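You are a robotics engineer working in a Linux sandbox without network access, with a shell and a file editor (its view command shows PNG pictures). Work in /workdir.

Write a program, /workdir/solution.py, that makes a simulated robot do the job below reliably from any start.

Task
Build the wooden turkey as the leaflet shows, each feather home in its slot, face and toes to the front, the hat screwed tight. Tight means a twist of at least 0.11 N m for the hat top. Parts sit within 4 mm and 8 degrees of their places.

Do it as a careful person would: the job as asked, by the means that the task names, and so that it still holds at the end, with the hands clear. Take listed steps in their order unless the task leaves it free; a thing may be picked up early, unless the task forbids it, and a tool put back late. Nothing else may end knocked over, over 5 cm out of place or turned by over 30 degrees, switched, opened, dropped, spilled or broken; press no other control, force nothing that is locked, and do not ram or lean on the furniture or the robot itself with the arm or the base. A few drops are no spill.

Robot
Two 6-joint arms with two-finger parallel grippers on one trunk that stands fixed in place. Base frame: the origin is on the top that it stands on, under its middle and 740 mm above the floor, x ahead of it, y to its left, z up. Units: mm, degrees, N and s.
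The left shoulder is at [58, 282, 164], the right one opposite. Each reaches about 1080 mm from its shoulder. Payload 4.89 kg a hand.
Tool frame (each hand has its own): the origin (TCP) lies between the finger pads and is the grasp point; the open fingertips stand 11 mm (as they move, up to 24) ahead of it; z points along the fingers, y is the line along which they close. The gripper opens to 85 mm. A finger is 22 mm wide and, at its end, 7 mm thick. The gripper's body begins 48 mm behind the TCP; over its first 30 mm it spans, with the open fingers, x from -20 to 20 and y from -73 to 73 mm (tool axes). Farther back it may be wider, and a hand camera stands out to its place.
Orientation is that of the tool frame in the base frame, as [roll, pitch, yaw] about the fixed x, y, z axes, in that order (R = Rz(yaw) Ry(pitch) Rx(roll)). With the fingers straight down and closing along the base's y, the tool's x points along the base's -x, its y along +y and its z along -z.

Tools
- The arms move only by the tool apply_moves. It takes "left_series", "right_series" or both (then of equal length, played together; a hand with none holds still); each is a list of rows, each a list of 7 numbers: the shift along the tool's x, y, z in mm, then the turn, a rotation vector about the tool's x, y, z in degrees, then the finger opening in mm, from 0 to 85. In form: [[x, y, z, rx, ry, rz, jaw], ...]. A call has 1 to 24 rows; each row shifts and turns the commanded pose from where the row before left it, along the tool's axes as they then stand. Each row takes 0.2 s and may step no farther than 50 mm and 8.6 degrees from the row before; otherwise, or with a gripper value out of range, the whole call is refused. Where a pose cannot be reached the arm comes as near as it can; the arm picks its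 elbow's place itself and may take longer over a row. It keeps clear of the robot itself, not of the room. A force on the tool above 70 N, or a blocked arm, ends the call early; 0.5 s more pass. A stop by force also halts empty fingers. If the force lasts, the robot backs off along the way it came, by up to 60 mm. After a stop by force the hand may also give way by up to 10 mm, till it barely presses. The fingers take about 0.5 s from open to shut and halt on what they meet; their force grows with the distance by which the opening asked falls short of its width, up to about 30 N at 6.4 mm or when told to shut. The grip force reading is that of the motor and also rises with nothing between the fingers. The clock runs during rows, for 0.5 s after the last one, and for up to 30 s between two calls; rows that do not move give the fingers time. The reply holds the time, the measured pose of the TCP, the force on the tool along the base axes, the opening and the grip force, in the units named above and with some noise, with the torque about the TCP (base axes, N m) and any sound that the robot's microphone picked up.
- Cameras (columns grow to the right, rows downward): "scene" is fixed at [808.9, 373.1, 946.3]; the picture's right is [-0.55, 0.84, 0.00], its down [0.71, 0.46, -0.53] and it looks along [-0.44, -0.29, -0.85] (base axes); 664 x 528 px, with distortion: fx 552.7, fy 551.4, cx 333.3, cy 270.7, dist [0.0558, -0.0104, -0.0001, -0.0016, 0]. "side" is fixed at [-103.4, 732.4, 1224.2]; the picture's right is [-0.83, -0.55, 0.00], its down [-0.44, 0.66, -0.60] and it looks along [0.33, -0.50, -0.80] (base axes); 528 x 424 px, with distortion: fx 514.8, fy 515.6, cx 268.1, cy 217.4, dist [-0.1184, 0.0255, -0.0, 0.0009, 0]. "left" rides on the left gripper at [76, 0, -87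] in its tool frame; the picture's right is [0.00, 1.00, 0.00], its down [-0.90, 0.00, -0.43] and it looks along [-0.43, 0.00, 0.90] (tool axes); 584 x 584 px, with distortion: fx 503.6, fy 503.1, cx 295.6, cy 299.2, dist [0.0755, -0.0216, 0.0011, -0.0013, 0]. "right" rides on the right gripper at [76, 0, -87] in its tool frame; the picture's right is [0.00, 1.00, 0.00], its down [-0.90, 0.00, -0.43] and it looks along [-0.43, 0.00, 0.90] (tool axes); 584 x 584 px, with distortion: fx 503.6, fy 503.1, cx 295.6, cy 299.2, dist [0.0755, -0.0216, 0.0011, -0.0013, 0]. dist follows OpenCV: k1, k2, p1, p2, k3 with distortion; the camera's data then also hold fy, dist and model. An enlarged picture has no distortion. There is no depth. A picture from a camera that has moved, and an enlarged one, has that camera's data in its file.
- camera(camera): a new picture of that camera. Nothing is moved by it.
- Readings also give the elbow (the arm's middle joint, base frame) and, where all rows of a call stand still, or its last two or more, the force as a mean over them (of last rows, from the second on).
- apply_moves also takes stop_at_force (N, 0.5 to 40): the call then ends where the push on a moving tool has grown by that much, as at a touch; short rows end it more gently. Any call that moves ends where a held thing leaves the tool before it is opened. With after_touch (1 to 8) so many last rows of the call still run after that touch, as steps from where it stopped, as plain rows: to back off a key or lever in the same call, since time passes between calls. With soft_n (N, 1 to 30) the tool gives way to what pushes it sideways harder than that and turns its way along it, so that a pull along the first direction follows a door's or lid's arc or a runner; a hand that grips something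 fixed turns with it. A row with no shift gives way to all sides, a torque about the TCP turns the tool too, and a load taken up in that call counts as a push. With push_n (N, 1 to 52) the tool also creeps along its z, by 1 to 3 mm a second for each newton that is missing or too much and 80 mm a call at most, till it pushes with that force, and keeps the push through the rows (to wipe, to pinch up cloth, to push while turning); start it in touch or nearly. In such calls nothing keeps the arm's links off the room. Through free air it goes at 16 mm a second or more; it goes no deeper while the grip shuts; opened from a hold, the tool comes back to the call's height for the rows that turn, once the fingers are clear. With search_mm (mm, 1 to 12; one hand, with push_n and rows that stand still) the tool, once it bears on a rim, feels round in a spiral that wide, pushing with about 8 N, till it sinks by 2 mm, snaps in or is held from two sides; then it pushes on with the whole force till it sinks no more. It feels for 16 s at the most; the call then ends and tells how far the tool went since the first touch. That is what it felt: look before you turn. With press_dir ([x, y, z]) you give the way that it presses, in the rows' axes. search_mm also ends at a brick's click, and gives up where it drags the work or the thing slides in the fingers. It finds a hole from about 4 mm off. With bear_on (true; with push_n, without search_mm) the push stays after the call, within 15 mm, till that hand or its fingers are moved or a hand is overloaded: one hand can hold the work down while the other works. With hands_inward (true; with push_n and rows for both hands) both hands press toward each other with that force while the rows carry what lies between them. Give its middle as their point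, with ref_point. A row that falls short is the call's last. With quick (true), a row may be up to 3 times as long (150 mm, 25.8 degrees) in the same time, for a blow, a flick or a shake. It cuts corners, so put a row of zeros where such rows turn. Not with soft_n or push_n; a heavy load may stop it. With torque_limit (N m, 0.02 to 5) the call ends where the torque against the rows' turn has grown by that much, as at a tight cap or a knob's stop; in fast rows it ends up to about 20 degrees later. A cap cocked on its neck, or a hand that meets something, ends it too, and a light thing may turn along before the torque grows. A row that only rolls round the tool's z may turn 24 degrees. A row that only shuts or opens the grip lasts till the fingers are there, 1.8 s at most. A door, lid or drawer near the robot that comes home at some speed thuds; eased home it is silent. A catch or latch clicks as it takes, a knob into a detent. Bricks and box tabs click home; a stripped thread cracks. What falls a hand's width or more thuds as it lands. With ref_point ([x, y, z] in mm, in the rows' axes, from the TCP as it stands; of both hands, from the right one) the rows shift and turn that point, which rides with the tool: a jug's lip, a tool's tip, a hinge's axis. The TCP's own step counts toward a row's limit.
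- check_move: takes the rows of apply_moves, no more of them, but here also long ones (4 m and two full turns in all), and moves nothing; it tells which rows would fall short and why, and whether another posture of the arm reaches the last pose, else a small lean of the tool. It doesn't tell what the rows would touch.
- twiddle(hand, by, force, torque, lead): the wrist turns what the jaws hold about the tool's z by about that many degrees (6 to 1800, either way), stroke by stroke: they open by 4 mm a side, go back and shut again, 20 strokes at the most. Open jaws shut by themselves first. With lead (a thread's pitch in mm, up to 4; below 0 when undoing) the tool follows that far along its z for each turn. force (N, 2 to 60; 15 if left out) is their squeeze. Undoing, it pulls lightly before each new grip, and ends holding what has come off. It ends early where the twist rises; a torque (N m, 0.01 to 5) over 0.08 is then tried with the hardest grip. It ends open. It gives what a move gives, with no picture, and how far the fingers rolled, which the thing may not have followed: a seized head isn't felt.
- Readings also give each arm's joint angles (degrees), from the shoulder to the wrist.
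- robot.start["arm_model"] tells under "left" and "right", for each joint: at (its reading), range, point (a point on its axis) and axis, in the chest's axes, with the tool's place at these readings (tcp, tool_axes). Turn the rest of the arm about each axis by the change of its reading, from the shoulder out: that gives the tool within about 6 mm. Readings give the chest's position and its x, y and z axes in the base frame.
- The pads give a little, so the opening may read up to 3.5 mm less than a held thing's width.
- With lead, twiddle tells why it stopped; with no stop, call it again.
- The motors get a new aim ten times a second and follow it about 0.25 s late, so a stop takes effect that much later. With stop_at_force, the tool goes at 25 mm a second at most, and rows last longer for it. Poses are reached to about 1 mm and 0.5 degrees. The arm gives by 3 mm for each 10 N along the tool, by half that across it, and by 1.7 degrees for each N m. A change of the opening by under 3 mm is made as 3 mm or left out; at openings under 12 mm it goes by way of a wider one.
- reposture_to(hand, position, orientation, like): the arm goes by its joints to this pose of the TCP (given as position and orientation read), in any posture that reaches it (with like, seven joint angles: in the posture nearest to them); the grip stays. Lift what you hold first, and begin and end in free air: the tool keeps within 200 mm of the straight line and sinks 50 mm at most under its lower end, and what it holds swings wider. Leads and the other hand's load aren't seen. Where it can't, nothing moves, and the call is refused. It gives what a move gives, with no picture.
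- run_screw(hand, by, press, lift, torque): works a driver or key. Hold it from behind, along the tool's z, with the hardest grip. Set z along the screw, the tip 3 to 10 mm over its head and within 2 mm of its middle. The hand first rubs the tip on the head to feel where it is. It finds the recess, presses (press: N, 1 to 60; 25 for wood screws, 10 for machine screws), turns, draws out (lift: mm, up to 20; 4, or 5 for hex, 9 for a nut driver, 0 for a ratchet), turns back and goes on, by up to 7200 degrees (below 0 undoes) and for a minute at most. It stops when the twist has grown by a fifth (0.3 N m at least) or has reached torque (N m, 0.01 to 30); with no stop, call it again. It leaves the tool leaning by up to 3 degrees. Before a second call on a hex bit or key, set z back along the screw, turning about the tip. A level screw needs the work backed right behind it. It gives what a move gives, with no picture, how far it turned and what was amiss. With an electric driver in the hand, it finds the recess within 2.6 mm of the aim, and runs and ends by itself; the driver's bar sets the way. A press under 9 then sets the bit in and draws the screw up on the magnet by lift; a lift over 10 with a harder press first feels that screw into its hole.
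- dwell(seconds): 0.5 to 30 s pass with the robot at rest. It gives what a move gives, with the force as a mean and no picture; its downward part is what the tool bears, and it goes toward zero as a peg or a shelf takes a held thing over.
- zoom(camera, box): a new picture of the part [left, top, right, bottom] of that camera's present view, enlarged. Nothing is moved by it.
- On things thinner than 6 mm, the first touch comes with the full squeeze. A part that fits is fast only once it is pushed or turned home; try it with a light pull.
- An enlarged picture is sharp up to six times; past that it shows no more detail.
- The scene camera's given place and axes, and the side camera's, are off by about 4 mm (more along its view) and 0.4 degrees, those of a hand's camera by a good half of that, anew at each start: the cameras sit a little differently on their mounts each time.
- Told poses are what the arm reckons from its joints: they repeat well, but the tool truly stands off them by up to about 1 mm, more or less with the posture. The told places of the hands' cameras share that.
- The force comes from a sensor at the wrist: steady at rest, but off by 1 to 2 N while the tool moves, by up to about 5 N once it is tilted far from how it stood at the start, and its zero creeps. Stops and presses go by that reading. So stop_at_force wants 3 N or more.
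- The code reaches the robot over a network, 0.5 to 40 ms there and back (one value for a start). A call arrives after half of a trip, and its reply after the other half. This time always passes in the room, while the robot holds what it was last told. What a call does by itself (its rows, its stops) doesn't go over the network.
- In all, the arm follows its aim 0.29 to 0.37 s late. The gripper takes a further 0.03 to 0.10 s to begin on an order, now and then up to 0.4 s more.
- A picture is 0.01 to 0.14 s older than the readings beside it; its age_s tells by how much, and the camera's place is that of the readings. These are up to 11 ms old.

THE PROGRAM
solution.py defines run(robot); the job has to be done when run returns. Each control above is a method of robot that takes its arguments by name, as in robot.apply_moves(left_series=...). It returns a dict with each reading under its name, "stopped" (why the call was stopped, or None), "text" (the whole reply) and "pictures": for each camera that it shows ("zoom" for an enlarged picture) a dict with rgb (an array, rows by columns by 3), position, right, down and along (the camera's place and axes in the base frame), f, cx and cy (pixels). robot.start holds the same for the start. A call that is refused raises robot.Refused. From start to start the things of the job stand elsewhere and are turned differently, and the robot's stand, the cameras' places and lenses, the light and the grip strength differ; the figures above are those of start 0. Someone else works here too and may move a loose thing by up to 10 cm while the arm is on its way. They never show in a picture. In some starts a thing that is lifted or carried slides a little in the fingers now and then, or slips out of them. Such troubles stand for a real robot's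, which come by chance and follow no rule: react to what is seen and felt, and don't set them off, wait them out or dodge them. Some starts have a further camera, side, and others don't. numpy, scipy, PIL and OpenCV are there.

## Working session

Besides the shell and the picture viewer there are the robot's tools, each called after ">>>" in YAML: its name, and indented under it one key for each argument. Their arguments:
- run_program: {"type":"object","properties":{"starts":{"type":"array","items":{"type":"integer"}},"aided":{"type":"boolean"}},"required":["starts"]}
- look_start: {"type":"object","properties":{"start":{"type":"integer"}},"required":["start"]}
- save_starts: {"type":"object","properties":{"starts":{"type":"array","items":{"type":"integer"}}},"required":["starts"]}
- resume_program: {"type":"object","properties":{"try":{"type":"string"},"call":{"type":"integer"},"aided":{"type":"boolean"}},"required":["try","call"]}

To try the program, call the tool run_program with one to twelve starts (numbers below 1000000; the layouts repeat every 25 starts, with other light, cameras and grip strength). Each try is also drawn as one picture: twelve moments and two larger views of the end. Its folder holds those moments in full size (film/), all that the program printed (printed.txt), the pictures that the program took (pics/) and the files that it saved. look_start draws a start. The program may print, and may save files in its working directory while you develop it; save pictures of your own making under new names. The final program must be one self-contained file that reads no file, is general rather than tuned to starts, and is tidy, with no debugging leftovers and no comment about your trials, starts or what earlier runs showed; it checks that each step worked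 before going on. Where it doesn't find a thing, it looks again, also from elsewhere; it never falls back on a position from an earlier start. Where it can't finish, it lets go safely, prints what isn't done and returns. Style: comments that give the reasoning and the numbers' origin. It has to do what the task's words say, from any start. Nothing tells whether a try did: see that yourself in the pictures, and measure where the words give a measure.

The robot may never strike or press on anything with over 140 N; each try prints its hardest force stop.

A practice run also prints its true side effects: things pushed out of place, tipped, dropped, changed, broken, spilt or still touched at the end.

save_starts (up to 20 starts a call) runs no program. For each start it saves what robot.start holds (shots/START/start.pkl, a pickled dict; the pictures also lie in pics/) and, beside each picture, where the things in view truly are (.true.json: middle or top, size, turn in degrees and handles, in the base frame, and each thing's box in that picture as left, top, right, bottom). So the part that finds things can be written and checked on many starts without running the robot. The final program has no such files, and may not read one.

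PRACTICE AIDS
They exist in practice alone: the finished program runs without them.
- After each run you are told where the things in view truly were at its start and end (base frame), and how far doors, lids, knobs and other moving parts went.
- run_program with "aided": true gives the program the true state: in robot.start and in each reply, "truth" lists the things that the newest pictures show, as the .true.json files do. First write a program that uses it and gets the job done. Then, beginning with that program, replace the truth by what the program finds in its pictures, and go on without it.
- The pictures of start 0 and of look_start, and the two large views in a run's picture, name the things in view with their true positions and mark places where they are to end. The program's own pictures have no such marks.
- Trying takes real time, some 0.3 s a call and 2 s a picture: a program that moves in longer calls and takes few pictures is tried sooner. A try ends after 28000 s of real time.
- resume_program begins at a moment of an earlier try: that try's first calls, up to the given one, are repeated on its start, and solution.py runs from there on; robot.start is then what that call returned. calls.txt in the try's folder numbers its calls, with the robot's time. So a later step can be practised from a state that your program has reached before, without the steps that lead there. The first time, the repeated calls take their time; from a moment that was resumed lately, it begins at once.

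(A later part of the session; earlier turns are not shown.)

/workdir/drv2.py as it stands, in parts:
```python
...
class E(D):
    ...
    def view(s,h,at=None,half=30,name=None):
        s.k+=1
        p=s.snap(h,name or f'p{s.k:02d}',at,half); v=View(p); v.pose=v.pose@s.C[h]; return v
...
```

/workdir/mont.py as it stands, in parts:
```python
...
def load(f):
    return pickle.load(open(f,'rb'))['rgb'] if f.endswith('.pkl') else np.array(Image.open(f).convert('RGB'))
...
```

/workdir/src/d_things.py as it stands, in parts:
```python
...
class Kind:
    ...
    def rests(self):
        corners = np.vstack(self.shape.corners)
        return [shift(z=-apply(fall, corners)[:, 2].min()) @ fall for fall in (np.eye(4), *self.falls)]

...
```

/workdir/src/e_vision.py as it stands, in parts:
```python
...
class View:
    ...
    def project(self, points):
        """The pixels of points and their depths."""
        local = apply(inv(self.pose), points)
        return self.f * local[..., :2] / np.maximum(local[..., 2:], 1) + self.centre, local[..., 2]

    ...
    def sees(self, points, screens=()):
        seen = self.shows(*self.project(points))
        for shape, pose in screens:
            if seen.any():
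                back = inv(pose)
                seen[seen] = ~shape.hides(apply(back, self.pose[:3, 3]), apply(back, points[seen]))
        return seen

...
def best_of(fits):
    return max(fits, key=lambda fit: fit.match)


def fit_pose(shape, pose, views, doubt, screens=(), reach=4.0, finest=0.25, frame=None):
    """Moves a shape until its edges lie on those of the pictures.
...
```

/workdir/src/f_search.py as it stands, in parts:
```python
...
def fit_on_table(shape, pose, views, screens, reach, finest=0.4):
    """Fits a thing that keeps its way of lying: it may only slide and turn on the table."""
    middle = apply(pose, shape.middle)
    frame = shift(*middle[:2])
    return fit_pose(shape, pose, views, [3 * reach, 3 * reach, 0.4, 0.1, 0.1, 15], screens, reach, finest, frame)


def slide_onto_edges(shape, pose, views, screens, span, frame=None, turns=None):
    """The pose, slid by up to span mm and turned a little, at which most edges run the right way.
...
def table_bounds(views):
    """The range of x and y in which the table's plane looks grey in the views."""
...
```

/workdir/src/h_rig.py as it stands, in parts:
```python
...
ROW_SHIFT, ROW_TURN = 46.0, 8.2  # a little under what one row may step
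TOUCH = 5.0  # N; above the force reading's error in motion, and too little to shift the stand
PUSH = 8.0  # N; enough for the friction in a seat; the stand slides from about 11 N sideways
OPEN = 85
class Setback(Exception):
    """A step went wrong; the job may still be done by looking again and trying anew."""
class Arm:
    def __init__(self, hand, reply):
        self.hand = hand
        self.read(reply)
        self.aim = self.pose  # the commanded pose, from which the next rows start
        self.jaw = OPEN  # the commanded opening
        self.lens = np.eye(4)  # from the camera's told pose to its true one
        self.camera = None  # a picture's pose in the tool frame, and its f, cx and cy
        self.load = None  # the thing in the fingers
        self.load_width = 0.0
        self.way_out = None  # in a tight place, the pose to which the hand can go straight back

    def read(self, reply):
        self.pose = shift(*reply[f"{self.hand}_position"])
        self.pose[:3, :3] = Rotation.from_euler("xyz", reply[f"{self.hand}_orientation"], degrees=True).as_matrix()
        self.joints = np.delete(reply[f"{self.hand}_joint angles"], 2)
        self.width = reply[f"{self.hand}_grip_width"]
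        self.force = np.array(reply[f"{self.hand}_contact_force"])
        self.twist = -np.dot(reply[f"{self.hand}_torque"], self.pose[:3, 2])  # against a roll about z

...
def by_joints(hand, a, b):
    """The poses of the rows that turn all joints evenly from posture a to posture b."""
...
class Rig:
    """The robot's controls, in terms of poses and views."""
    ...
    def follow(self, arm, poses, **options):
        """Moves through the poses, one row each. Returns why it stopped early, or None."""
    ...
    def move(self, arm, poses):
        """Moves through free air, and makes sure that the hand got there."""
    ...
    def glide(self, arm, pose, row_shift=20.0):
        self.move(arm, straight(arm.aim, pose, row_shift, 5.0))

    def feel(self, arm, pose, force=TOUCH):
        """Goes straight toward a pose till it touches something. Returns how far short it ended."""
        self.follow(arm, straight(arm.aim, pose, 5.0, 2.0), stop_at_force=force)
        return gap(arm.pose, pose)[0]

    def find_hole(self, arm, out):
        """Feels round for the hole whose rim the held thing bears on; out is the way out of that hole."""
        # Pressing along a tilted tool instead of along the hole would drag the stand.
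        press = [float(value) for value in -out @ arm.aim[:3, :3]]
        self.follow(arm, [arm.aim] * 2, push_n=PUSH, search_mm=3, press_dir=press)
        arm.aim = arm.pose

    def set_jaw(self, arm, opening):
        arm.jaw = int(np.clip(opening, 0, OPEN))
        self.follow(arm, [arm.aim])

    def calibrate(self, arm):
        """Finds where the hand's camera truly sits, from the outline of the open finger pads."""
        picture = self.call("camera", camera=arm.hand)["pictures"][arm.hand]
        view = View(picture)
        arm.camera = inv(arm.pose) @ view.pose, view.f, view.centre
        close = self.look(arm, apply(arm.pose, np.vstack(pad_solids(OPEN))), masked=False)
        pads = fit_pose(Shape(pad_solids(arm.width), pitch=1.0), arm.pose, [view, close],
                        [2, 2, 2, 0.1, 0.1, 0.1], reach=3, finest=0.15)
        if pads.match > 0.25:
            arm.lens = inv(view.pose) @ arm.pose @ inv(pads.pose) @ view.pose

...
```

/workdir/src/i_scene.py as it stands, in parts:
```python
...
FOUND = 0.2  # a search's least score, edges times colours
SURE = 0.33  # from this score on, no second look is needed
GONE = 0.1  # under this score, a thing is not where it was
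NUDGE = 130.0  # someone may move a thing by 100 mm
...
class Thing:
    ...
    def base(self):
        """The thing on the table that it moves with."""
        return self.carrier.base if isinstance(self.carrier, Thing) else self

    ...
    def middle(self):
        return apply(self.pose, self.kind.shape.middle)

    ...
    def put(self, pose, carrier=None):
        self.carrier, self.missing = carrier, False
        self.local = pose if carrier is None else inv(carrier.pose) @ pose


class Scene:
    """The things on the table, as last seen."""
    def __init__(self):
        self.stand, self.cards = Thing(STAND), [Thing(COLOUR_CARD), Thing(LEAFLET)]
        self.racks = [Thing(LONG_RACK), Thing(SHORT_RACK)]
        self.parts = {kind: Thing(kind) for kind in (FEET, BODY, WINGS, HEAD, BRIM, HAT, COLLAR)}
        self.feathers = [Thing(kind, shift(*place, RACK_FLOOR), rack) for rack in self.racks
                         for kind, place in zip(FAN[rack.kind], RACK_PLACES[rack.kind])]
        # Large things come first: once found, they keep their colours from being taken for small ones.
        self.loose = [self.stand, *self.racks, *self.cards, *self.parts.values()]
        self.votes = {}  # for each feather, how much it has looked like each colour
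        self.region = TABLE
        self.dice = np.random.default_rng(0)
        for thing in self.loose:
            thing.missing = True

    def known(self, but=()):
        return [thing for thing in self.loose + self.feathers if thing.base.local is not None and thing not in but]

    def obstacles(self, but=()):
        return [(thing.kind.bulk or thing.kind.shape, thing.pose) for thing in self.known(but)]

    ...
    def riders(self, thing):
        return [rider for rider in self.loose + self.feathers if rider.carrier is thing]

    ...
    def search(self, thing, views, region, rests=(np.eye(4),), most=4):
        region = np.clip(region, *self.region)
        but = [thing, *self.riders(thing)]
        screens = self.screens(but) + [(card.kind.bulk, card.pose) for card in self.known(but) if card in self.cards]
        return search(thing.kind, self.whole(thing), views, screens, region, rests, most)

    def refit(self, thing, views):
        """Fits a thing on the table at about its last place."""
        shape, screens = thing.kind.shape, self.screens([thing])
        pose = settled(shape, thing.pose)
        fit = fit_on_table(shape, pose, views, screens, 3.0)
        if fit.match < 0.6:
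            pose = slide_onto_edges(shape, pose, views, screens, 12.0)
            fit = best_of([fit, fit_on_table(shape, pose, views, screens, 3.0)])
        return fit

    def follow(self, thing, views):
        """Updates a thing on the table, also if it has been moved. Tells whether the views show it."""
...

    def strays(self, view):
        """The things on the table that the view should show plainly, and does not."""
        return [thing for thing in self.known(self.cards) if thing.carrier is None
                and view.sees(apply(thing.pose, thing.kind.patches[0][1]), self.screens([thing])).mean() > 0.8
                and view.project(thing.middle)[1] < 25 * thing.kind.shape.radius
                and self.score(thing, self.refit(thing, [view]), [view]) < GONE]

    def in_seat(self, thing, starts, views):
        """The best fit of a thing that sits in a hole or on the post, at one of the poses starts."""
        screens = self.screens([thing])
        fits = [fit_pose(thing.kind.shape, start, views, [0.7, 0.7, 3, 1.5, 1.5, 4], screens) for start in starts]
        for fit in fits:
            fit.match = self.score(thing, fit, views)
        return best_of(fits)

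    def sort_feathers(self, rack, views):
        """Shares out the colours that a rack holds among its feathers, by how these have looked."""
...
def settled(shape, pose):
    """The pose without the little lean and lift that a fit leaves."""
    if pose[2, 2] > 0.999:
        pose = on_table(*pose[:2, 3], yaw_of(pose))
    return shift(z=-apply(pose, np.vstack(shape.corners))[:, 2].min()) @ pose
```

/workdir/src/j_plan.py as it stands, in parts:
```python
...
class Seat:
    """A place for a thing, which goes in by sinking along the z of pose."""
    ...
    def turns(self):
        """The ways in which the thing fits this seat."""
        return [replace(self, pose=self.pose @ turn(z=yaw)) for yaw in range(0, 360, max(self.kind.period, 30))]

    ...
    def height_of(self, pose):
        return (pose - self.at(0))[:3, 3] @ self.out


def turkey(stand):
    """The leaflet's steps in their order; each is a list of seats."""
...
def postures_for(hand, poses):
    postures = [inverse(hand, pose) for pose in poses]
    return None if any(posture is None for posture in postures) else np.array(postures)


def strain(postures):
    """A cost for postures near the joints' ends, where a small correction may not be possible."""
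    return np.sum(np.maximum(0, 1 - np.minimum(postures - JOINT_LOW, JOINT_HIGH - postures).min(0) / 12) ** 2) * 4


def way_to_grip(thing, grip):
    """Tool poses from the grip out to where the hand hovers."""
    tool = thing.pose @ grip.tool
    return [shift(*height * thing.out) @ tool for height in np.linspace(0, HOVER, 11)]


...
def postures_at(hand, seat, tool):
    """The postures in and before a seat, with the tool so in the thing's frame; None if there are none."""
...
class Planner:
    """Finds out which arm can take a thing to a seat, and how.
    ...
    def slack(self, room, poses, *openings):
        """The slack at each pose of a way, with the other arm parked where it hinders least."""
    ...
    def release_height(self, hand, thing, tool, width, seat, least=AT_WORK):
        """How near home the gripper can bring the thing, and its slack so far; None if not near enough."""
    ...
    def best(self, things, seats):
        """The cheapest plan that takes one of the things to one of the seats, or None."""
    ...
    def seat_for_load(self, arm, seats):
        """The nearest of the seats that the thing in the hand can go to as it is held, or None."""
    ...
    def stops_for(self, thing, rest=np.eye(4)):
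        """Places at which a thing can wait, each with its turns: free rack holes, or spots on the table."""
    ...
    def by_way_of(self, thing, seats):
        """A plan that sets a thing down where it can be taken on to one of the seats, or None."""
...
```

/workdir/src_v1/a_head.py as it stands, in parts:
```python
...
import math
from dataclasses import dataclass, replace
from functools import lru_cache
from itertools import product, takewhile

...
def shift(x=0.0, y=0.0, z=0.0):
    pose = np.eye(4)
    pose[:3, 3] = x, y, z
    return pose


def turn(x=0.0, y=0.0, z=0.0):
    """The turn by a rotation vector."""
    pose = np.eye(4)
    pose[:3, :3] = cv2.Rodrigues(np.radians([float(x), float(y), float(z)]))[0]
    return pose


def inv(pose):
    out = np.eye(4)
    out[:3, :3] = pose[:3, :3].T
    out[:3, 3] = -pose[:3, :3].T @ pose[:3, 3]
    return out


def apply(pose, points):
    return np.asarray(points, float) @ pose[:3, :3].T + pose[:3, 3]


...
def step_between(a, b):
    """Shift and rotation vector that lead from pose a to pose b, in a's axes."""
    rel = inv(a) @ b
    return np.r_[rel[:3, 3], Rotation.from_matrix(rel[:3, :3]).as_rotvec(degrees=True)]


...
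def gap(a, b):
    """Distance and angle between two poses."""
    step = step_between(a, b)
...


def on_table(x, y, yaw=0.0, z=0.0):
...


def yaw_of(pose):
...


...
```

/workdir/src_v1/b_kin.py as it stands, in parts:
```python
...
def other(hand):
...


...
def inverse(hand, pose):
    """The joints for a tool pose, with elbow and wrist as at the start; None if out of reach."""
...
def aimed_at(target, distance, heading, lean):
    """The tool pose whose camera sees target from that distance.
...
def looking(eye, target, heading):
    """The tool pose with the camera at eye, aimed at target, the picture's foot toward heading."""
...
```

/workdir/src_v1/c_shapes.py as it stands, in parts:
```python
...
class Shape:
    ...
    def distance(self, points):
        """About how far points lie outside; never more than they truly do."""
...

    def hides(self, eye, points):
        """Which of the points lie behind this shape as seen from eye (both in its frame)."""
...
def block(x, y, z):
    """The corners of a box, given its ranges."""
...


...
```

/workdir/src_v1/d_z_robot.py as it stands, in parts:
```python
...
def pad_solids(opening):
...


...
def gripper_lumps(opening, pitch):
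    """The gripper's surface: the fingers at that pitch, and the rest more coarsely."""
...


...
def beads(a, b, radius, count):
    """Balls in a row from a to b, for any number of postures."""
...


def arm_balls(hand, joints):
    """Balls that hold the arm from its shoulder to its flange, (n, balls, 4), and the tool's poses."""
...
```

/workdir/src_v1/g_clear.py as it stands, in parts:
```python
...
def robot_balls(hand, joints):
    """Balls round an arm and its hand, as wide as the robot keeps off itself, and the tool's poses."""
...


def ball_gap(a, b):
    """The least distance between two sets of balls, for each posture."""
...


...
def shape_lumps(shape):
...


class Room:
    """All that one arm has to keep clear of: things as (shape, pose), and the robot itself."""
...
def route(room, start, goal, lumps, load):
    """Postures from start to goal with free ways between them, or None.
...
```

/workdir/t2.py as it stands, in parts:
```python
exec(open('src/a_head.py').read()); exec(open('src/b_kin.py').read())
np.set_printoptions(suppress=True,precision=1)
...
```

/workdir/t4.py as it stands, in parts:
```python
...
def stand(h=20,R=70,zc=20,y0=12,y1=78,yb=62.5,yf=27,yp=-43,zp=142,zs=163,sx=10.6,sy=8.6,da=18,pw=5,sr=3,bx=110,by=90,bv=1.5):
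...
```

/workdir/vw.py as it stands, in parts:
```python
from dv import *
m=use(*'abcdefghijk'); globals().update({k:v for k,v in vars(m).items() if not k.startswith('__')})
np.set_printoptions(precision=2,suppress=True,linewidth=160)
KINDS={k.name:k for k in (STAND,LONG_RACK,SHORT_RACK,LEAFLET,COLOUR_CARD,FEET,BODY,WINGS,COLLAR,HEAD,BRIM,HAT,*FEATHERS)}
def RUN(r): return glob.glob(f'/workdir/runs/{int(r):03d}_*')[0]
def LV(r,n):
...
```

```bash
cd /workdir && cat > src/k_job.py <<'E'


# ---------------------------------------------------------------- getting about and looking

# Camera places and targets that show the left half of the table; the right arm takes their
# mirror images. The hand stays well above the cards, which are the tallest things at 265 mm.
SURVEY = [((400, 250, 640), (230, 280, 0), 0), ((260, 130, 600), (480, 170, 0), 0),
          ((200, 120, 600), (60, 190, 0), -60), ((330, 300, 620), (520, 480, 0), 0),
          ((420, 330, 620), (250, 560, 0), 0)]
ABOVE_ALL = 330.0


def load_lumps(arm):
    return apply(arm.load.local, shape_lumps(arm.load.kind.shape)) if arm.load else NO_LUMPS


class Worker:
    """Takes the hands about the table, and keeps the scene up to date with their cameras."""

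    def __init__(self, robot):
        self.rig, self.scene = Rig(robot), Scene()
        self.arms = list(self.rig.arms.values())
        self.surveys = 0

    def idle(self, arm):
        return self.rig.arms[other(arm.hand)]

    def way(self, arm, goal):
        room = Room(arm.hand, self.scene.obstacles([arm.load]), self.idle(arm).joints)
        lumps = np.vstack([gripper_lumps(opening, 10) for opening in {arm.opening, arm.opening if arm.load else arm.jaw}])
        return route(room, arm.joints, goal, lumps, load_lumps(arm))

    def has_room(self, arm, postures):
        room = Room(arm.hand, self.scene.obstacles([arm.load]))
        return room.slack(postures, gripper_lumps(OPEN, 12), load_lumps(arm)) > 5

    def go(self, arm, way):
        poses = []
        for a, b in zip(way, way[1:]):
            poses += poses[-1:] * 2 + by_joints(arm.hand, a, b)  # it halts at each corner
        self.rig.move(arm, poses)

    def park(self, arm, keep_free):
        """Parks an arm as far as 50 mm clear of the balls keep_free, if it can."""
        spots = np.array(PARKED)
        gaps = np.minimum(ball_gap(robot_balls(arm.hand, spots)[0], keep_free), 50)
        free = self.has_room(arm, spots) & (gaps > SELF_MARGIN)
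        for index in np.lexsort((travel(spots - arm.joints), -gaps)):
            way = self.way(arm, spots[index]) if free[index] else None
            if way is not None:
                return self.go(arm, way)

    def travel(self, arm, pose, then=(), sight=np.zeros((0, 4))):
        """Takes a hand to a pose, with the other arm out of the way of that and of the poses then."""
        postures = postures_for(arm.hand, [pose, *then])
        if postures is None:
            raise Setback(f"the {arm.hand} arm cannot reach there")
        idle = self.idle(arm)
        keep_free = np.vstack([*robot_balls(arm.hand, postures)[0], sight])
        passed = robot_balls(arm.hand, np.linspace(arm.joints, postures[0], 6))[0].reshape(-1, 4)
        for needed in (keep_free, np.vstack([keep_free, passed])):
            if ball_gap(robot_balls(idle.hand, idle.joints)[0][0], needed) < 40 or idle.pose[2, 3] < ABOVE_ALL:
                self.park(idle, needed)
            way = self.way(arm, postures[0])
            if way is not None:
                return self.go(arm, way)
        raise Setback(f"the {arm.hand} arm finds no free way")

    def survey(self):
        """Views of the whole table; a later survey takes them from somewhat other places."""
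        views = []
        for arm, (eye, target, heading) in product(self.arms, SURVEY):
            for spread in (min(self.surveys, 2) * 50, 0):
                pose = looking(eye + self.scene.dice.normal(0, spread, 3) * [1, 1, 0], target, heading)
                pose = pose if arm.hand == "left" else MIRROR @ pose @ MIRROR
                posture = inverse(arm.hand, pose)
                if posture is not None and self.has_room(arm, [posture])[0]:
                    self.travel(arm, pose)
                    views.append(self.rig.look(arm))
                    break
        self.surveys += 1
        return views

    def look_down_on(self, point, size, earlier=()):
        """A whole and an enlarged view of a place from above all things, from elsewhere than the earlier views."""
        eyes = np.array([view.pose[:3, 3] for view in earlier] + [np.full(3, 1e4)])
        screens = [(shape, inv(pose)) for shape, pose in self.scene.screens()
                   if shape.distance(apply(inv(pose), point)) > 30]
        options = []
        for arm, heading, lean in product(self.arms, range(0, 360, 30), (5, 20, 35)):
            pose = aimed_at(point, (ABOVE_ALL + 130 - point[2]) / math.cos(math.radians(lean)), heading, lean)
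            posture = inverse(arm.hand, pose)
            if posture is not None:
                eye = apply(pose, CAMERA_AT)
                sight = beads(point + [0, 0, 25], eye, 12, 20)[:-4]
                hidden = sum(shape.hides(apply(back, eye), apply(back, point[None] + [0, 0, 5]))[0]
                             for shape, back in screens)
                own = np.vstack([MAST, arm_balls(arm.hand, posture)[0][0, :WRIST_BALL + 5]])
                hidden += (ball_gap(own, sight) < 0) + 0.5 * bool(arm.load)
                cost = (5 * hidden + 3 * np.exp(-np.linalg.norm(eyes - eye, axis=1) / 120).sum() + lean / 50
                        + travel(posture - arm.joints) / 2000 + strain(posture[None]) + 0.3 * self.scene.dice.random())
                options.append((cost, arm, pose, posture, sight))
        for _, arm, pose, posture, sight in sorted(options, key=lambda option: option[0]):
            if self.has_room(arm, [posture])[0]:
                self.travel(arm, pose, sight=sight)
                return [self.rig.look(arm), self.rig.look(arm, point + block(*[(-size, size)] * 2, (0, 1)))]
        return []

    def find(self, thing, views, region, rests=(np.eye(4),)):
        """Searches the views for a thing, and adds views of the likeliest places till it is sure."""
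        closer = []
        for looks in range(4):
            fit = self.scene.search(thing, views + closer, region, rests, 4 + 2 * looks)
            if fit.match > SURE or fit.pose is None or looks == 3:
                break
            shape = thing.kind.shape
            closer += self.look_down_on(apply(fit.pose, shape.middle), shape.radius + 40, closer[::2])
        if fit.match > FOUND:
            thing.put(settled(thing.kind.shape, fit.pose))
        return fit.match > FOUND

    def look_round(self):
        for arm in self.arms:
            self.rig.glide(arm, shift(z=max(450 - arm.pose[2, 3], 0)) @ arm.aim, ROW_SHIFT)
            self.rig.calibrate(arm)
        views = self.survey()
        self.scene.region = table_bounds(views)
        for thing in self.scene.loose:
            self.find(thing, views, TABLE)
        for rack in self.scene.racks:
            if not rack.missing:
                self.scene.sort_feathers(rack, views)
E
cat > src/l_build.py <<'E'


# ---------------------------------------------------------------- building

HOME = 3.5  # a part that is seen farther out of its seat than this has to be put in anew
TIGHT = 0.16  # N m; the 0.11 that is asked, and a margin for the torque reading's noise of 0.02
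LEAD = 1.0  # the stud's thread is M6
PATIENCE = 14  # so many tries are spent on one part


class Builder(Worker):

    def __init__(self, robot):
        super().__init__(robot)
        self.steps = turkey(self.scene.stand)
        self.sought = set()  # what has been looked for since the last part went in
        self.inspected = False

    def open_seats(self):
        """The seats that are still empty, step by step."""
        filled = {thing.built for thing in self.scene.things}
        steps = [[seat for seat in step if seat.name not in filled] for step in self.steps]
        return [step for step in steps if step]

    # Looking at the work

    def check_site(self, arm, thing):
        """Looks at a thing that is about to be touched, and at what stands round it."""
        views, before = [self.rig.look(arm)], thing.pose
        if not self.scene.follow(thing.base, views):
            thing.base.missing = True
            raise Setback(f"the {thing.base.kind.name} is not where it was")
        if max(gap(before, thing.pose)) > 12:
            raise Setback(f"the {thing.base.kind.name} has been moved")
        for stray in self.scene.strays(views[0], [thing.base, *self.sought]):
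            stray.missing = True
            raise Setback(f"the {stray.kind.name} is not where it was")
        return views

    def in_hand(self, arm, views):
        """Finds how the thing sits in the fingers. It may have slid between the pads and turned there."""
        thing, shape, screens = arm.load, arm.load.kind.shape, self.scene.screens([arm.load])
        slid = slide_onto_edges(shape, thing.pose, views, screens, 12, arm.pose @ turn(x=90), range(-15, 16, 5))
        doubt = [2, 0.5, 1.5, 0.6, 2, 0.7] if thing.kind in FEATHERS else [2, 0.5, 1.5, 1.5, 2, 3]
        fits = [fit_pose(shape, start, views, doubt, screens, 3.0, 0.2, arm.pose) for start in (thing.pose, slid)]
        fit = fits[int(fits[1].match > 1.1 * fits[0].match)]
        thing.put(fit.pose, arm)
        return fit

    def sight(self, arm, seat):
        """Measures the held thing and its seat in the same pictures, so that the camera's errors cancel."""
        thing, carrier = arm.load, seat.carrier
        views = self.check_site(arm, carrier) if carrier else [self.rig.look(arm)]
        mouth = apply(seat.at(seat.entry), thing.kind.shape.middle * [1, 1, 0] + block((-25, 25), (-25, 25), (0,)))
        views.append(self.rig.look(arm, np.vstack([thing.corners, mouth])))
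        self.in_hand(arm, views)
        if carrier:
            fit = fit_pose(carrier.kind.shape, carrier.pose, views, [3, 3, 1.5, 0.3, 0.3, 1.5],
                           self.scene.screens([carrier]), 2.5, 0.2)
            carrier.put(fit.pose)

    def confirm(self, thing, seat, views):
        """Tells whether the views show a thing in a seat, and notes whether it is home."""
        heights = np.arange(0, seat.entry + 1, 5)
        fit = self.scene.in_seat(thing, [seat.at(height) for height in heights[:4]], views)
        if fit.match < SURE:
            fit = self.scene.in_seat(thing, [seat.at(height) for height in heights], views)
        if fit.match > FOUND:
            height = seat.height_of(fit.pose)
            thing.put(seat.at(0 if height < HOME else height), seat.carrier)
            thing.built = seat.name if height < HOME and (thing.built or not seat.screwed) else None
        return fit.match > FOUND

    def look_for(self, thing):
        """Looks for a thing where it was, then round about there, then all over the table."""
        self.sought.add(thing)
        scene, shape = self.scene, thing.kind.shape
        if thing.base.local is not None:
            views = self.look_down_on(thing.middle, shape.radius + NUDGE / 2)
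            if thing.carrier:
                seat = Seat(thing.kind, thing.carrier, thing.local)
                seat = next((seat for step in self.steps for seat in step if seat.kind is thing.kind
                             and gap(seat.at(0), thing.pose)[0] < 5), seat)
                if scene.follow(thing.base, views[:1]) and self.confirm(thing, seat, views):
                    return
            elif scene.follow(thing, views):
                return
            thing.built = None
            if self.find(thing, views, thing.middle[:2] + [[-2 * NUDGE], [2 * NUDGE]], thing.kind.rests):
                return
        views = self.survey()
        if self.find(thing, views, TABLE, thing.kind.rests) and thing in scene.racks:
            scene.sort_feathers(thing, views)

    # Taking and putting

    def back_out(self, arm):
        """Notes what the fingers have lost, and leaves a tight place by the way the hand came in."""
        if arm.load and arm.width < arm.load_width - 3:
            thing, arm.load = arm.load, None
            thing.put(on_table(*thing.middle[:2]) @ thing.kind.rests[-1])
            thing.missing = True
        if arm.way_out:
            out, clear = arm.way_out
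            self.rig.glide(arm, shift(*out * max((clear - arm.aim)[:3, 3] @ out, 0)) @ arm.aim)
            arm.way_out = None

    def reach(self, plan):
        """Brings the open fingers round a thing, looking from above and again from close by."""
        arm, thing, grip, rig = plan.arm, plan.thing, plan.grip, self.rig
        arm.jaw, way, kind = plan.opening, way_to_grip(thing, grip), thing.kind
        self.travel(arm, way[-1], way[:1])
        arm.way_out = thing.out, way[-1]
        views = self.check_site(arm, thing)
        if thing.carrier in self.scene.racks:
            self.scene.sort_feathers(thing.carrier, views)
            thing.missing = self.scene.in_seat(thing, [thing.pose], views).match < GONE
            if thing.missing or thing.kind is not kind:
                raise Setback(f"the {kind.name} is not in that hole")
        tips = apply(thing.pose @ grip.tool, np.vstack(pad_solids(plan.opening))) @ thing.out
        height = min((thing.corners @ thing.out).max() - tips.min() + 10, HOVER)
        rig.glide(arm, shift(*height * thing.out) @ thing.pose @ grip.tool)
        self.check_site(arm, thing)
        if rig.feel(arm, thing.pose @ grip.tool) > 3:
            thing.missing = True
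            raise Setback(f"the fingers met something on their way to the {kind.name}")

    def pick(self, plan):
        arm, thing = plan.arm, plan.thing
        self.reach(plan)
        self.rig.set_jaw(arm, 0)
        if abs(arm.width - plan.grip.width) > 4:
            self.rig.set_jaw(arm, plan.opening)
            thing.missing = True
            raise Setback(f"the fingers missed the {thing.kind.name}")
        arm.load, arm.load_width, arm.tries = thing, arm.width, 0
        thing.carrier, thing.local = arm, inv(plan.grip.tool)
        self.back_out(arm)

    def sink(self, arm, seat, height):
        """Lowers the held thing into its seat, down to that height if it can. Returns where it ended."""
        def push(force):
            left = seat.height_of(arm.load.pose) - height
            if left > 1:  # the aim lies a little deeper, so that a thing that can go home does
                self.rig.feel(arm, shift(*-(left + 1) * seat.out) @ arm.aim, force)
            return seat.height_of(arm.load.pose)

        out = push(TOUCH)
        for rim in seat.rims if seat.carrier else ():
            # The hat's thread begins 3.5 mm inside it; there it stops till it is turned.
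            if rim - (1.7 if seat.screwed else 3.5) < out < rim + 3.5:
                self.rig.find_hole(arm, seat.out)
                out = push(TOUCH)
        return push(PUSH) if out < seat.rims[-1] - 3.5 and not seat.screwed else out

    def insert(self, arm, seat):
        thing, rig = arm.load, self.rig
        arm.tries += 1

        def tool_at(height):
            return seat.at(height) @ inv(thing.local)

        sweep = [tool_at(0) @ turn(z=roll) for roll in (-70, 70) if seat.screwed]
        self.travel(arm, tool_at(seat.entry + STAND_OFF), [tool_at(seat.spare), *sweep])
        arm.way_out = seat.out, tool_at(seat.entry + STAND_OFF)
        for height in (10, 4):
            self.sight(arm, seat)
            release = Planner(self.scene, [arm]).release_height(arm.hand, thing, inv(thing.local), arm.load_width, seat, 0)
            if release is None or postures_at(arm.hand, seat, inv(thing.local)) is None:
                raise Setback(f"there is no room to put in the {thing.kind.name} as it is held")
            rig.glide(arm, tool_at(seat.entry + height))
        out = self.sink(arm, seat, release[0])
        if out > (seat.entry - 1.7 if seat.screwed else seat.spare + HOME) or arm.width < arm.load_width - 3:
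            raise Setback(f"the {thing.kind.name} did not go in")
        arm.load = None
        thing.put(seat.at(0), seat.carrier)
        thing.missing = True
        if seat.screwed:
            return self.screw(arm, thing, seat)
        rig.set_jaw(arm, arm.load_width + LET_GO)
        self.back_out(arm)
        if seat.carrier:
            self.confirm(thing, seat, self.check_site(arm, thing) + [rig.look(arm, thing.corners)])

    def screw(self, arm, hat, seat):
        """Screws down the hat, round which the fingers stand, till it holds the twist."""
        hat.missing = True
        for _ in range(6):  # the thread is some 6 turns long
            self.rig.twiddle(arm, 900, TIGHT, LEAD)
            views = self.check_site(arm, hat) + [self.rig.look(arm, hat.corners)]
            if not self.confirm(hat, seat, views):
                hat.missing = True
                raise Setback("the hat has come off the stud")
            if self.rig.holds_twist(arm, TIGHT - 0.02):
                if seat.height_of(hat.pose) < HOME:
                    hat.built = seat.name
                    return self.back_out(arm)
                self.rig.twiddle(arm, -360, TIGHT * 2, -LEAD)  # it binds too early: free it and start anew
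        raise Setback("the hat does not get tight")

    # The job

    def inspect(self):
        """Looks the finished turkey over; what is not in its seat any more counts as missing."""
        scene = self.scene
        views = self.look_down_on(scene.stand.middle, 170)
        scene.follow(scene.stand, views[:1])
        for thing in scene.riders(scene.stand):
            if scene.shows_well(thing, views[0]):
                thing.missing = scene.in_seat(thing, [thing.pose], views).match < GONE
        self.inspected = True

    def advance(self, whim):
        """Does the next thing that the job calls for. Tells whether all is done."""
        scene = self.scene
        for arm in self.arms:
            self.back_out(arm)
        if not self.surveys:
            self.look_round()
        wanted = [seat.kind for step in self.open_seats()[:1] for seat in step]
        needed = [scene.stand] + [each for thing in scene.things if thing.kind in wanted for each in (thing, thing.base)]
        for thing in scene.things:
            if thing.missing and (thing in needed or thing not in self.sought):
                self.look_for(thing)
        if scene.stand.missing:
            raise Setback("the stand is not to be seen")
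        if not self.open_seats():
            done = self.inspected
            if not done:
                self.inspect()
            return done
        step, planner = self.open_seats()[0], Planner(scene, self.arms, whim)
        holder = next((arm for arm in self.arms if arm.load), None)
        if holder:
            self.put_down(holder, planner, step if holder.tries < 3 else [])
        else:
            self.fetch(planner, step)
        return False

    def put_down(self, arm, planner, seats):
        """Takes the held thing to one of the seats, or else to where it can be gripped anew."""
        thing = arm.load
        choices = chain([[way for seat in seats if seat.kind is thing.kind for way in seat.turns()]],
                        *(planner.stops_for(thing, rest) for rest in thing.kind.rests))
        seat = next(filter(None, (planner.seat_for_load(arm, choice) for choice in choices)), None)
        if seat is None:
            raise Setback(f"there is no place to put the {thing.kind.name}")
        self.insert(arm, seat)

    def fetch(self, planner, step):
        """Takes a part to one of the step's seats, if need be by way of a stop."""
        def parts(seat):
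            return [thing for thing in self.scene.known()
                    if thing.kind is seat.kind and not (thing.built or thing.missing or thing.base.missing)]

        for seat in step:
            for hat in parts(seat) if seat.screwed else ():
                plan = planner.best([hat], [seat]) if hat.carrier else None
                if plan:
                    self.reach(plan)
                    return self.screw(plan.arm, hat, seat)
        plans = chain((planner.best(parts(seat), seat.turns()) for seat in step),
                      (planner.by_way_of(thing, seat.turns()) for seat in step for thing in parts(seat)))
        plan = next(filter(None, plans), None)
        if plan is None:
            raise Setback(f"there is no way yet to mount the {step[0].name}")
        self.pick(plan)
        if plan.arm.load:
            self.insert(plan.arm, plan.seat)

    def build(self):
        """Works till the turkey is finished, or one part has used up its tries."""
        tries, fewest = 0, math.inf
        while tries < PATIENCE:
            try:
                if self.advance(whim=0.7 * tries):
                    return
            except Setback as setback:
                print(f"Trying again: {setback}.")
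            left = sum(map(len, self.open_seats()))
            tries += 1
            if left < fewest:
                tries, fewest = 0, left
                self.sought.clear()

    def leave(self):
        """Sets down what is still held, and takes both hands up and away."""
        for arm in self.arms:
            with suppress(Setback):
                self.back_out(arm)
                if arm.load:
                    self.put_down(arm, Planner(self.scene, self.arms), [])
            with suppress(Setback):
                self.back_out(arm)
                self.park(arm, robot_balls(other(arm.hand), self.idle(arm).joints)[0][0])


def run(robot):
    builder = Builder(robot)
    builder.build()
    builder.leave()
    left = [seat.name for step in builder.open_seats() for seat in step]
    print("Not done: " + ", ".join(left) + "." if left else "The turkey is built and its hat is tight.")
E
python3 - <<'E'
def sub(f,a,b,n=1):
    s=open('/workdir/'+f).read(); assert s.count(a)>=1,(f,a); open('/workdir/'+f,'w').write(s.replace(a,b) if n==0 else s.replace(a,b,n))
sub('src/a_head.py','from dataclasses','from contextlib import suppress\nfrom dataclasses')
sub('src/a_head.py','import product','import chain, product')
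sub('src/h_rig.py','''        self.way_out = None  # in a tight place, the pose to which the hand can go straight back
''','''        self.tries = 0  # how often it has tried to put in its load
        self.way_out = None  # in a tight place: the direction out of it, and a pose that is clear
''')
sub('src/h_rig.py','''    def calibrate(self''','''    def twiddle(self, arm, by, torque, lead):
        self.call("twiddle", hand=arm.hand, by=by, torque=torque, lead=lead)
        arm.aim, arm.jaw = arm.pose, arm.opening

    def holds_twist(self, arm, torque):
        """Grips what is between the open fingers, and tells whether it bears that twist at rest."""
        opening = arm.jaw
        self.set_jaw(arm, 0)
        self.follow(arm, [arm.aim] * 2)
        before = arm.twist
        # A tight hat takes up about 0.1 N m for each degree.
        for _ in range(5):
            self.follow(arm, [arm.aim @ turn(z=1.0)] * 3)
            if arm.twist - before > torque:
                break
        holds = arm.twist - before > torque
        self.set_jaw(arm, opening)
        return holds

    def calibrate(self''')
sub('src/i_scene.py','''        self.votes = {}''','''        self.things = self.loose + self.feathers
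        self.votes = {}''')
sub('src/i_scene.py','in self.loose + self.feathers if','in self.things if',0)
sub('src/i_scene.py','''    def strays(self, view):
        """The things on the table that the view should show plainly, and does not."""
        return [thing for thing in self.known(self.cards) if thing.carrier is None
                and view.sees(apply(thing.pose, thing.kind.patches[0][1]), self.screens([thing])).mean() > 0.8
                and view.project(thing.middle)[1] < 25 * thing.kind.shape.radius
                and self.score''','''    def shows_well(self, thing, view):
        """Whether most of a thing lies open to the view, and at least 40 pixels wide."""
        return (view.sees(apply(thing.pose, thing.kind.patches[0][1]), self.screens([thing])).mean() > 0.7
                and view.f * thing.kind.shape.radius > 20 * view.project(thing.middle)[1])

    def strays(self, view, but):
        """The things on the table that the view should show plainly, and does not."""
        return [thing for thing in self.known([*but, *self.cards])
                if thing.carrier is None and not thing.missing and self.shows_well(thing, view)
                and self.score''')
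sub('src/i_scene.py','''            fit = best_of([fit, fit_on_table(shape, pose, views, screens, 3.0)])
''','''            fit = best_of([fit, fit_on_table(shape, pose, views, screens, 3.0)])
        if thing.kind.period == 1 and pose[2, 2] > 0.99:  # a round thing shows no turn
            fit.pose[:3, :3] = thing.pose[:3, :3]
''')
sub('src/i_scene.py','''    if pose[2, 2] > 0.999:
        pose = on_table(*pose[:2, 3], yaw_of(pose))
    return''','''    if pose[2, 2] > 0.999:
        pose = on_table(*pose[:2, 3], yaw_of(pose))
    return''')
E
cat > devlog.py <<'E'


# ======== dev logging
import pickle,time as _time,traceback,sys
np.set_printoptions(precision=1,suppress=True,linewidth=200)
G={'n':0,'calls':0,'t':0,'B':None,'cpu':_time.process_time(),'f':open('log.txt','w'),'base':0}
def log(*a): print(f"[{G['calls']} {G['t']:.0f}s]",*a,file=G['f'],flush=True)
_print=print
def print(*a,**k):
    if 'file' not in k: log('SAY',*a); a=(f"[{G['calls']}]",)+a
    _print(*a,**k)
_call=Rig.call
def call(self,control,**kw):
    r=_call(self,control,**kw); G['calls']+=1; G['t']=r.get('time',G['t']); G['last']=r
    if 'left_position' in r:
        ex=[l for l in r['text'].split('\n') if l.strip() and not l.startswith(('left_','right_','chest','time','head','truth')) and 'joints allow' not in l]
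        ex=[l.replace('the force on the tool changed by as much as was asked','TOUCH').replace('; the commanded pose is now the measured one','')[:300] for l in ex]
        if ex and control not in('camera','zoom') and not(len(ex)==1 and 'TOUCH' in ex[0]): log('  !',control,' | '.join(ex))
    if r.get('truth'): G['truth']=r['truth']
    return r
Rig.call=call
def state(B):
    T=B.scene.things
    ref=lambda c: None if c is None else c.hand if isinstance(c,Arm) else T.index(c)
    return dict(things=[(t.kind.name,t.local,ref(t.carrier),t.built,t.missing) for t in T],region=B.scene.region,whites=B.rig.whites,surveys=B.surveys,
      votes={T.index(k):v for k,v in B.scene.votes.items()},
      arms={a.hand:dict(aim=a.aim,jaw=a.jaw,lens=a.lens,camera=a.camera,load=ref(a.load),load_width=a.load_width,tries=a.tries,way_out=a.way_out) for a in B.arms})
def restore(B,s):
    T=B.scene.things; K={t.kind.name:t.kind for t in T}
    ref=lambda c: None if c is None else B.rig.arms[c] if isinstance(c,str) else T[c]
    for t,(n,l,c,b,m) in zip(T,s['things']): t.kind,t.local,t.carrier,t.built,t.missing=K[n],l,ref(c),b,m
    B.scene.region,B.rig.whites,B.surveys=s['region'],s['whites'],s['surveys']; B.scene.votes={T[k]:v for k,v in s['votes'].items()}
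    for a in B.arms:
        a.__dict__.update(s['arms'][a.hand]); a.load=ref(a.load)
_look=Rig.look
def look(self,arm,points=None,masked=True):
    v=_look(self,arm,points,masked); v.n=G['calls']; B=G['B']
    d=dict(rgb=cv2.imencode('.jpg',v.rgb,[1,96])[1],f=v.f,centre=v.centre,pose=v.pose,white=v.white,depth=cv2.imencode('.png',np.clip(v.depth,0,65535).astype(np.uint16))[1],hand=arm.hand,tool=arm.pose,width=arm.width,zoom=points is not None,
           things=[(t.kind.name,t.pose,'arm' if isinstance(t.carrier,Arm) else t.carrier and t.carrier.kind.name,t.built) for t in B.scene.known()],truth=G.get('truth'),state=state(B))
    pickle.dump(d,open(f'view{v.n:04d}.pkl','wb')); return v
Rig.look=look
def wrap(cls,name,show):
    f=getattr(cls,name)
    def g(self,*a,**k):
        pre=show(self,a,None,True)
        r=f(self,*a,**k); s=show(self,a,r,pre)
        if s: log(s)
        return r
    setattr(cls,name,g)
def P3(T): return f"({T[0,3]:.0f},{T[1,3]:.0f},{T[2,3]:.0f};{yaw_of(T):.0f}"+(f" up{T[2,2]:.2f})" if T[2,2]<.99 else ")")
wrap(Scene,'search',lambda s,a,r,p: None if p is True else f" search {a[0].kind.name} {r.match:.2f} {P3(r.pose) if r.pose is not None else ''} views {len(a[1])}")
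_score=Scene.score
def score(self,thing,fit,views):
    r=_score(self,thing,fit,views); G['score']=f'{fit.match:.2f} n{fit.count:.0f} s{r:.2f}'; return r
Scene.score=score
wrap(Scene,'follow',lambda s,a,r,p: a[0].pose if p is True else f"  follow {a[0].kind.name} {r} {G['score']} {step_between(p,a[0].pose)[[0,1,5]]}")
wrap(Scene,'in_seat',lambda s,a,r,p: None if p is True else f"  in seat {a[0].kind.name} {r.match:.2f} n{r.count:.0f} {step_between(a[1][0],r.pose)}")
wrap(Builder,'in_hand',lambda s,a,r,p: a[0].load.local if p is True else f"  in hand {r.match:.2f} n{r.count:.0f} {step_between(inv(p),inv(a[0].load.local))}")
wrap(Builder,'sink',lambda s,a,r,p: None if p is True else f"  sink {a[1].name} to {a[2]:.0f}: {r:.1f}")
wrap(Builder,'look_for',lambda s,a,r,p: log('LOOK FOR',a[0].kind.name) if p is True else f"  looked: missing {a[0].missing} {P3(a[0].pose) if a[0].base.local is not None else ''}")
wrap(Rig,'feel',lambda s,a,r,p: None if p is True else f"  feel short {r:.1f} F {a[0].force}")
wrap(Rig,'holds_twist',lambda s,a,r,p: None if p is True else f"  holds twist {r}")
wrap(Rig,'set_jaw',lambda s,a,r,p: a[0].twist if p is True else f"  jaw {a[1]:.0f} -> {a[0].width} twist before {p:.2f}")
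wrap(Worker,'way',lambda s,a,r,p: _time.process_time() if p is True else (f"  way {a[0].hand} {None if r is None else len(r)} {_time.process_time()-p:.1f}s" if r is None or len(r)>3 else None))
_reach=Builder.reach
def reach(self,plan):
    log('PICK',plan.thing.kind.name,plan.arm.hand,P3(plan.thing.pose),f"for {plan.seat.name} grip cost {plan.grip.cost:.1f} w {plan.grip.width} open {plan.opening} cpu {_time.process_time()-G['cpu']:.0f}"); return _reach(self,plan)
Builder.reach=reach
_advance=Builder.advance
def advance(self,whim):
    pickle.dump(state(self),open(f"state{G['calls']:04d}.pkl",'wb')); return _advance(self,whim)
Builder.advance=advance
_init=Builder.__init__
def init(self,robot):
    _init(self,robot); G['B']=self
    if 'RESUME' in globals():
        restore(self,pickle.loads(RESUME[1])); G['calls']=RESUME[0]
Builder.__init__=init
E
cat > rs.sh <<'E'
#!/bin/bash
# rs.sh RUN CALL [extras]: solution that resumes from the state saved at that call
cd /workdir; f=$(ls runs/$(printf %03d $1)_*/state$(printf %04d $2).pkl) || exit 1
python3 -c "print('RESUME=($2,%r)'%open('$f','rb').read())" > /tmp/resume.py; shift; shift; ./mk.sh /tmp/resume.py devlog.py "$@"
E
cat > lg.sh <<'E'
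#!/bin/bash
# lg.sh RUN [from] [to]: the log between two calls
awk -v a=${2:-0} -v b=${3:-99999} '{n=substr($1,2)+0} n>=a && n<=b' /workdir/runs/$(printf %03d $1)_*/log.txt | cut -c1-${W:-220}
E
chmod +x *.sh; sed -i "s/m=use(\*'abcdefghijk')/m=use(*'abcdefghijkl')/" vw.py; ./mk.sh devlog.py; wc -l solution.py
```

```text
2196 solution.py
```

>>> run_program:
  starts: [0]

```text
start 0: the program ran to its end; ended at 853 s after 585 calls; force stops 0; side effects: none; picture: runs/019_start0/film.png
truly, at the start (base frame, mm): turkey stand middle [245.0, 82.0, 81.0], turned -91.0 degrees; red feather middle [308.0, 331.0, 75.0], turned -107.0 degrees; orange feather middle [356.0, 492.0, 75.0], turned -107.0 degrees; yellow feather middle [393.0, 393.0, 75.0], turned -107.0 degrees; green feather middle [324.0, 385.0, 75.0], turned -107.0 degrees; yellow feather middle [377.0, 340.0, 75.0], turned -107.0 degrees; orange feather middle [340.0, 439.0, 75.0], turned -107.0 degrees; red feather middle [410.0, 447.0, 75.0], turned -107.0 degrees; purple feather middle [377.0, -163.0, 51.0], turned -62.0 degrees; cream feather middle [309.0, -172.0, 51.0], turned -62.0 degrees; blue feather middle [354.0, -121.0, 51.0], turned -62.0 degrees; blue feather middle [286.0, -130.0, 51.0], turned -62.0 degrees; cream feather middle [399.0, -206.0, 51.0], turned -62.0 degrees; purple feather middle [331.0, -214.0, 51.0], turned -62.0 degrees; orange feet middle [152.0, 276.0, 5.0], turned -6.0 degrees; turkey body middle [36.0, -280.0, 28.0], turned -138.0 degrees
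truly, at the end (base frame, mm): turkey stand middle [245.0, 82.0, 81.0], turned -91.0 degrees; red feather middle [306.0, -14.0, 87.0], turned -91.0 degrees; orange feather middle [310.0, 150.0, 113.0], turned -91.0 degrees; yellow feather middle [393.0, 393.0, 75.0], turned -107.0 degrees; green feather middle [324.0, 385.0, 75.0], turned -107.0 degrees; yellow feather middle [377.0, 340.0, 75.0], turned -107.0 degrees; orange feather middle [340.0, 439.0, 75.0], turned -107.0 degrees; red feather middle [311.0, 175.0, 87.0], turned -91.0 degrees; purple feather middle [377.0, -163.0, 51.0], turned -62.0 degrees; cream feather middle [309.0, -172.0, 51.0], turned -62.0 degrees; blue feather middle [354.0, -121.0, 51.0], turned -62.0 degrees; blue feather middle [286.0, -130.0, 51.0], turned -62.0 degrees; cream feather middle [399.0, -206.0, 51.0], turned -62.0 degrees; purple feather middle [331.0, -214.0, 51.0], turned -62.0 degrees; orange feet middle [152.0, 276.0, 5.0], turned -6.0 degrees; turkey body middle [36.0, -280.0, 28.0], turned -138.0 degrees
[47] Trying again: the long red feather is not in that hole.
[80] Trying again: the long red feather is not where it was.
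[135] Trying again: the long orange feather is not in that hole.
[162] Trying again: the long orange feather is not where it was.
[188] Trying again: the long orange feather is not where it was.
[214] Trying again: the long orange feather is not where it was.
[292] Trying again: the long orange feather is not where it was.
[319] Trying again: the long orange feather is not where it was.
[334] Trying again: the long orange feather is not where it was.
[371] Trying again: the long orange feather is not where it was.
[407] Trying again: the long orange feather is not where it was.
[444] Trying again: the long orange feather is not where it was.
[471] Trying again: the long orange feather is not where it was.
[498] Trying again: the long orange feather is not where it was.
[543] Trying again: the long orange feather is not where it was.
[582] Trying again: the long orange feather is not where it was.
[585] Not done: long orange feather in slot 2, long orange feather in slot 6, long yellow feather in slot 3, long yellow feather in slot 5, long green feather in slot 4, short purple feather in slot 1, short purple feather in slot 6, short cream feather in slot 2, short cream feather in slot 5, short blue feather in slot 3, short blue feather in slot 4, feet, body, wings, collar, head, brim, hat.
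```

```bash
cd /workdir && ./lg.sh 19 26 165 | grep -v "views 1[0-9]"
```

```text
[26 25s] PICK long red feather left (410,448,7;-107) for long red feather in slot 1 grip cost 0.3 w 8 open 28 cpu 21
[28 48s]   follow long rack True 0.75 n118 s0.40 [0.7 0.2 0. ]
[28 48s]   in seat long red feather 0.38 n94 [-0.1  0.4 -5.1  0.3 -1.9 -0.4]
[30 50s]   follow long rack True 0.78 n110 s0.44 [0.2 0.1 0.1]
[31 52s]   feel short 0.8 F [-0.7 -1.1  0.8]
[32 53s]   jaw 0 -> 8.0 twist before 0.01
[35 59s]   follow stand True 0.60 n299 s0.44 [1.1 0.2 0.5]
[36 59s]   in hand 0.74 n209 [ 1.6  0.2 -0.9  0.1 -0.3  0.2]
[38 61s]   follow stand True 0.59 n313 s0.45 [-0.7 -0.2 -0. ]
[39 61s]   in hand 0.66 n212 [-0.8  0.   0.3 -0.1  0.2  0.1]
[41 64s]   feel short 0.6 F [ 1.9  2.3 -1. ]
[41 64s]   sink long red feather in slot 1 to 0: -0.2
[42 65s]   jaw 14 -> 14.1 twist before 0.01
[44 67s]   follow stand True 0.58 n298 s0.44 [-0.3  0.7  0.2]
[45 67s]   in seat long red feather 0.22 n199 [-0.1 -0.   2.8 -0.4 -1.1  0. ]
[45 67s]   in seat long red feather 0.22 n199 [-0.1 -0.   2.8 -0.4 -1.1  0. ]
[45 67s] PICK long red feather left (309,331,7;-106) for long red feather in slot 7 grip cost 0.0 w 8 open 28 cpu 22
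[47 70s]   follow long rack True 0.79 n192 s0.58 [-0.7 -1.  -0.1]
[47 70s]   in seat long red feather 0.00 n73 [ 0.1 -0.3 -1.3 -0.3 -0.5 -0.3]
[47 70s] SAY Trying again: the long red feather is not in that hole.
[48 71s] LOOK FOR long red feather
[51 72s]   follow long rack True 0.71 n197 s0.50 [ 0.3 -0.1 -0. ]
[51 72s]   in seat long red feather 0.00 n135 [-0.1  0.  -2.  -0.1 -0.1 -0. ]
[51 72s]   in seat long red feather 0.00 n135 [-0.1  0.  -2.  -0.1 -0.1 -0. ]
[51 72s]  search long red feather 0.00  views 2
[77 104s]   looked: missing False (309,332,0;73)
[77 104s] PICK long red feather right (309,332,0;73) for long red feather in slot 7 grip cost 0.3 w 8 open 28 cpu 28
[80 115s]  search long red feather 0.00  views 1
[80 115s]   follow long red feather False 0.69 n89 s0.00 [0. 0. 0.]
[80 115s] SAY Trying again: the long red feather is not where it was.
[81 116s] LOOK FOR long red feather
[85 122s]  search long red feather 0.00  views 2
[85 122s]   follow long red feather False 0.62 n137 s0.00 [0. 0. 0.]
[85 122s]  search long red feather 0.01 (317,208,-0;98) views 2
[89 129s]  search long red feather 0.00  views 4
[111 161s]   looked: missing False (308,332,0;72)
[111 161s] PICK long red feather left (308,332,0;72) for long red feather in slot 7 grip cost 0.0 w 8 open 28 cpu 31
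[113 167s]   follow long red feather True 0.76 n70 s0.48 [-3.  -0.1  1. ]
[115 168s]   follow long red feather True 0.83 n78 s0.57 [-0.1  0.   0.1]
[116 171s]   feel short 0.4 F [-0.3 -0.2  0.1]
[117 172s]   jaw 0 -> 8.0 twist before 0.02
[120 177s]   follow stand True 0.64 n313 s0.46 [ 0.3 -0.5 -0.1]
[121 177s]   in hand 0.69 n144 [-2.4 -0.   2.1  0.1  0.6  0.1]
[123 179s]   follow stand True 0.68 n327 s0.48 [ 0.2 -0.1  0. ]
[124 179s]   in hand 0.83 n143 [-0.8  0.2  1.4 -0.   0.3  0.2]
[126 182s]   feel short 1.2 F [-2.4 -3.9  1.3]
[126 182s]   sink long red feather in slot 7 to 0: -1.1
[127 183s]   jaw 14 -> 13.6 twist before -0.00
[129 185s]   follow stand True 0.63 n310 s0.45 [-0.3 -0.2  0.2]
[130 185s]   in seat long red feather 0.00 n149 [-0.6  0.  -0.1 -0.2 -1.2  0.2]
[130 185s]   in seat long red feather 0.00 n149 [-0.6  0.  -0.1 -0.2 -1.2  0.2]
[130 185s] LOOK FOR long red feather
[133 187s]   follow stand True 0.65 n320 s0.49 [1.  0.6 0.1]
[133 187s]   in seat long red feather 0.65 n194 [-0.2  0.4 -3.2  0.2 -0.5 -0.8]
[133 187s]   looked: missing False (308,41,48;-91 up0.59)
[133 187s] PICK long orange feather left (339,439,7;-107) for long orange feather in slot 2 grip cost 0.3 w 8 open 28 cpu 32
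[135 191s]   follow long rack True 0.82 n177 s0.61 [0.3 1.3 0.1]
[135 191s]   in seat long orange feather 0.00 n94 [ 0.  -0.   1.3  0.1  0.1  0.1]
[135 191s] SAY Trying again: the long orange feather is not in that hole.
[136 192s] LOOK FOR long orange feather
[139 194s]   follow long rack True 0.80 n243 s0.60 [ 0.   0.7 -0. ]
[139 194s]   in seat long orange feather 0.00 n136 [-0.1  0.2  0.7  0.2  0.1  0. ]
[139 194s]   in seat long orange feather 0.00 n136 [-0.1  0.2  0.7  0.2  0.1  0. ]
[139 194s]  search long orange feather 0.00  views 2
[160 221s]   looked: missing False (340,440,0;73)
[160 221s] PICK long orange feather left (340,440,0;73) for long orange feather in slot 2 grip cost 0.0 w 8 open 28 cpu 35
[162 226s]  search long orange feather 0.00  views 1
[162 226s]   follow long orange feather False 0.66 n72 s0.00 [0. 0. 0.]
[162 226s] SAY Trying again: the long orange feather is not where it was.
[163 227s] LOOK FOR long orange feather
```

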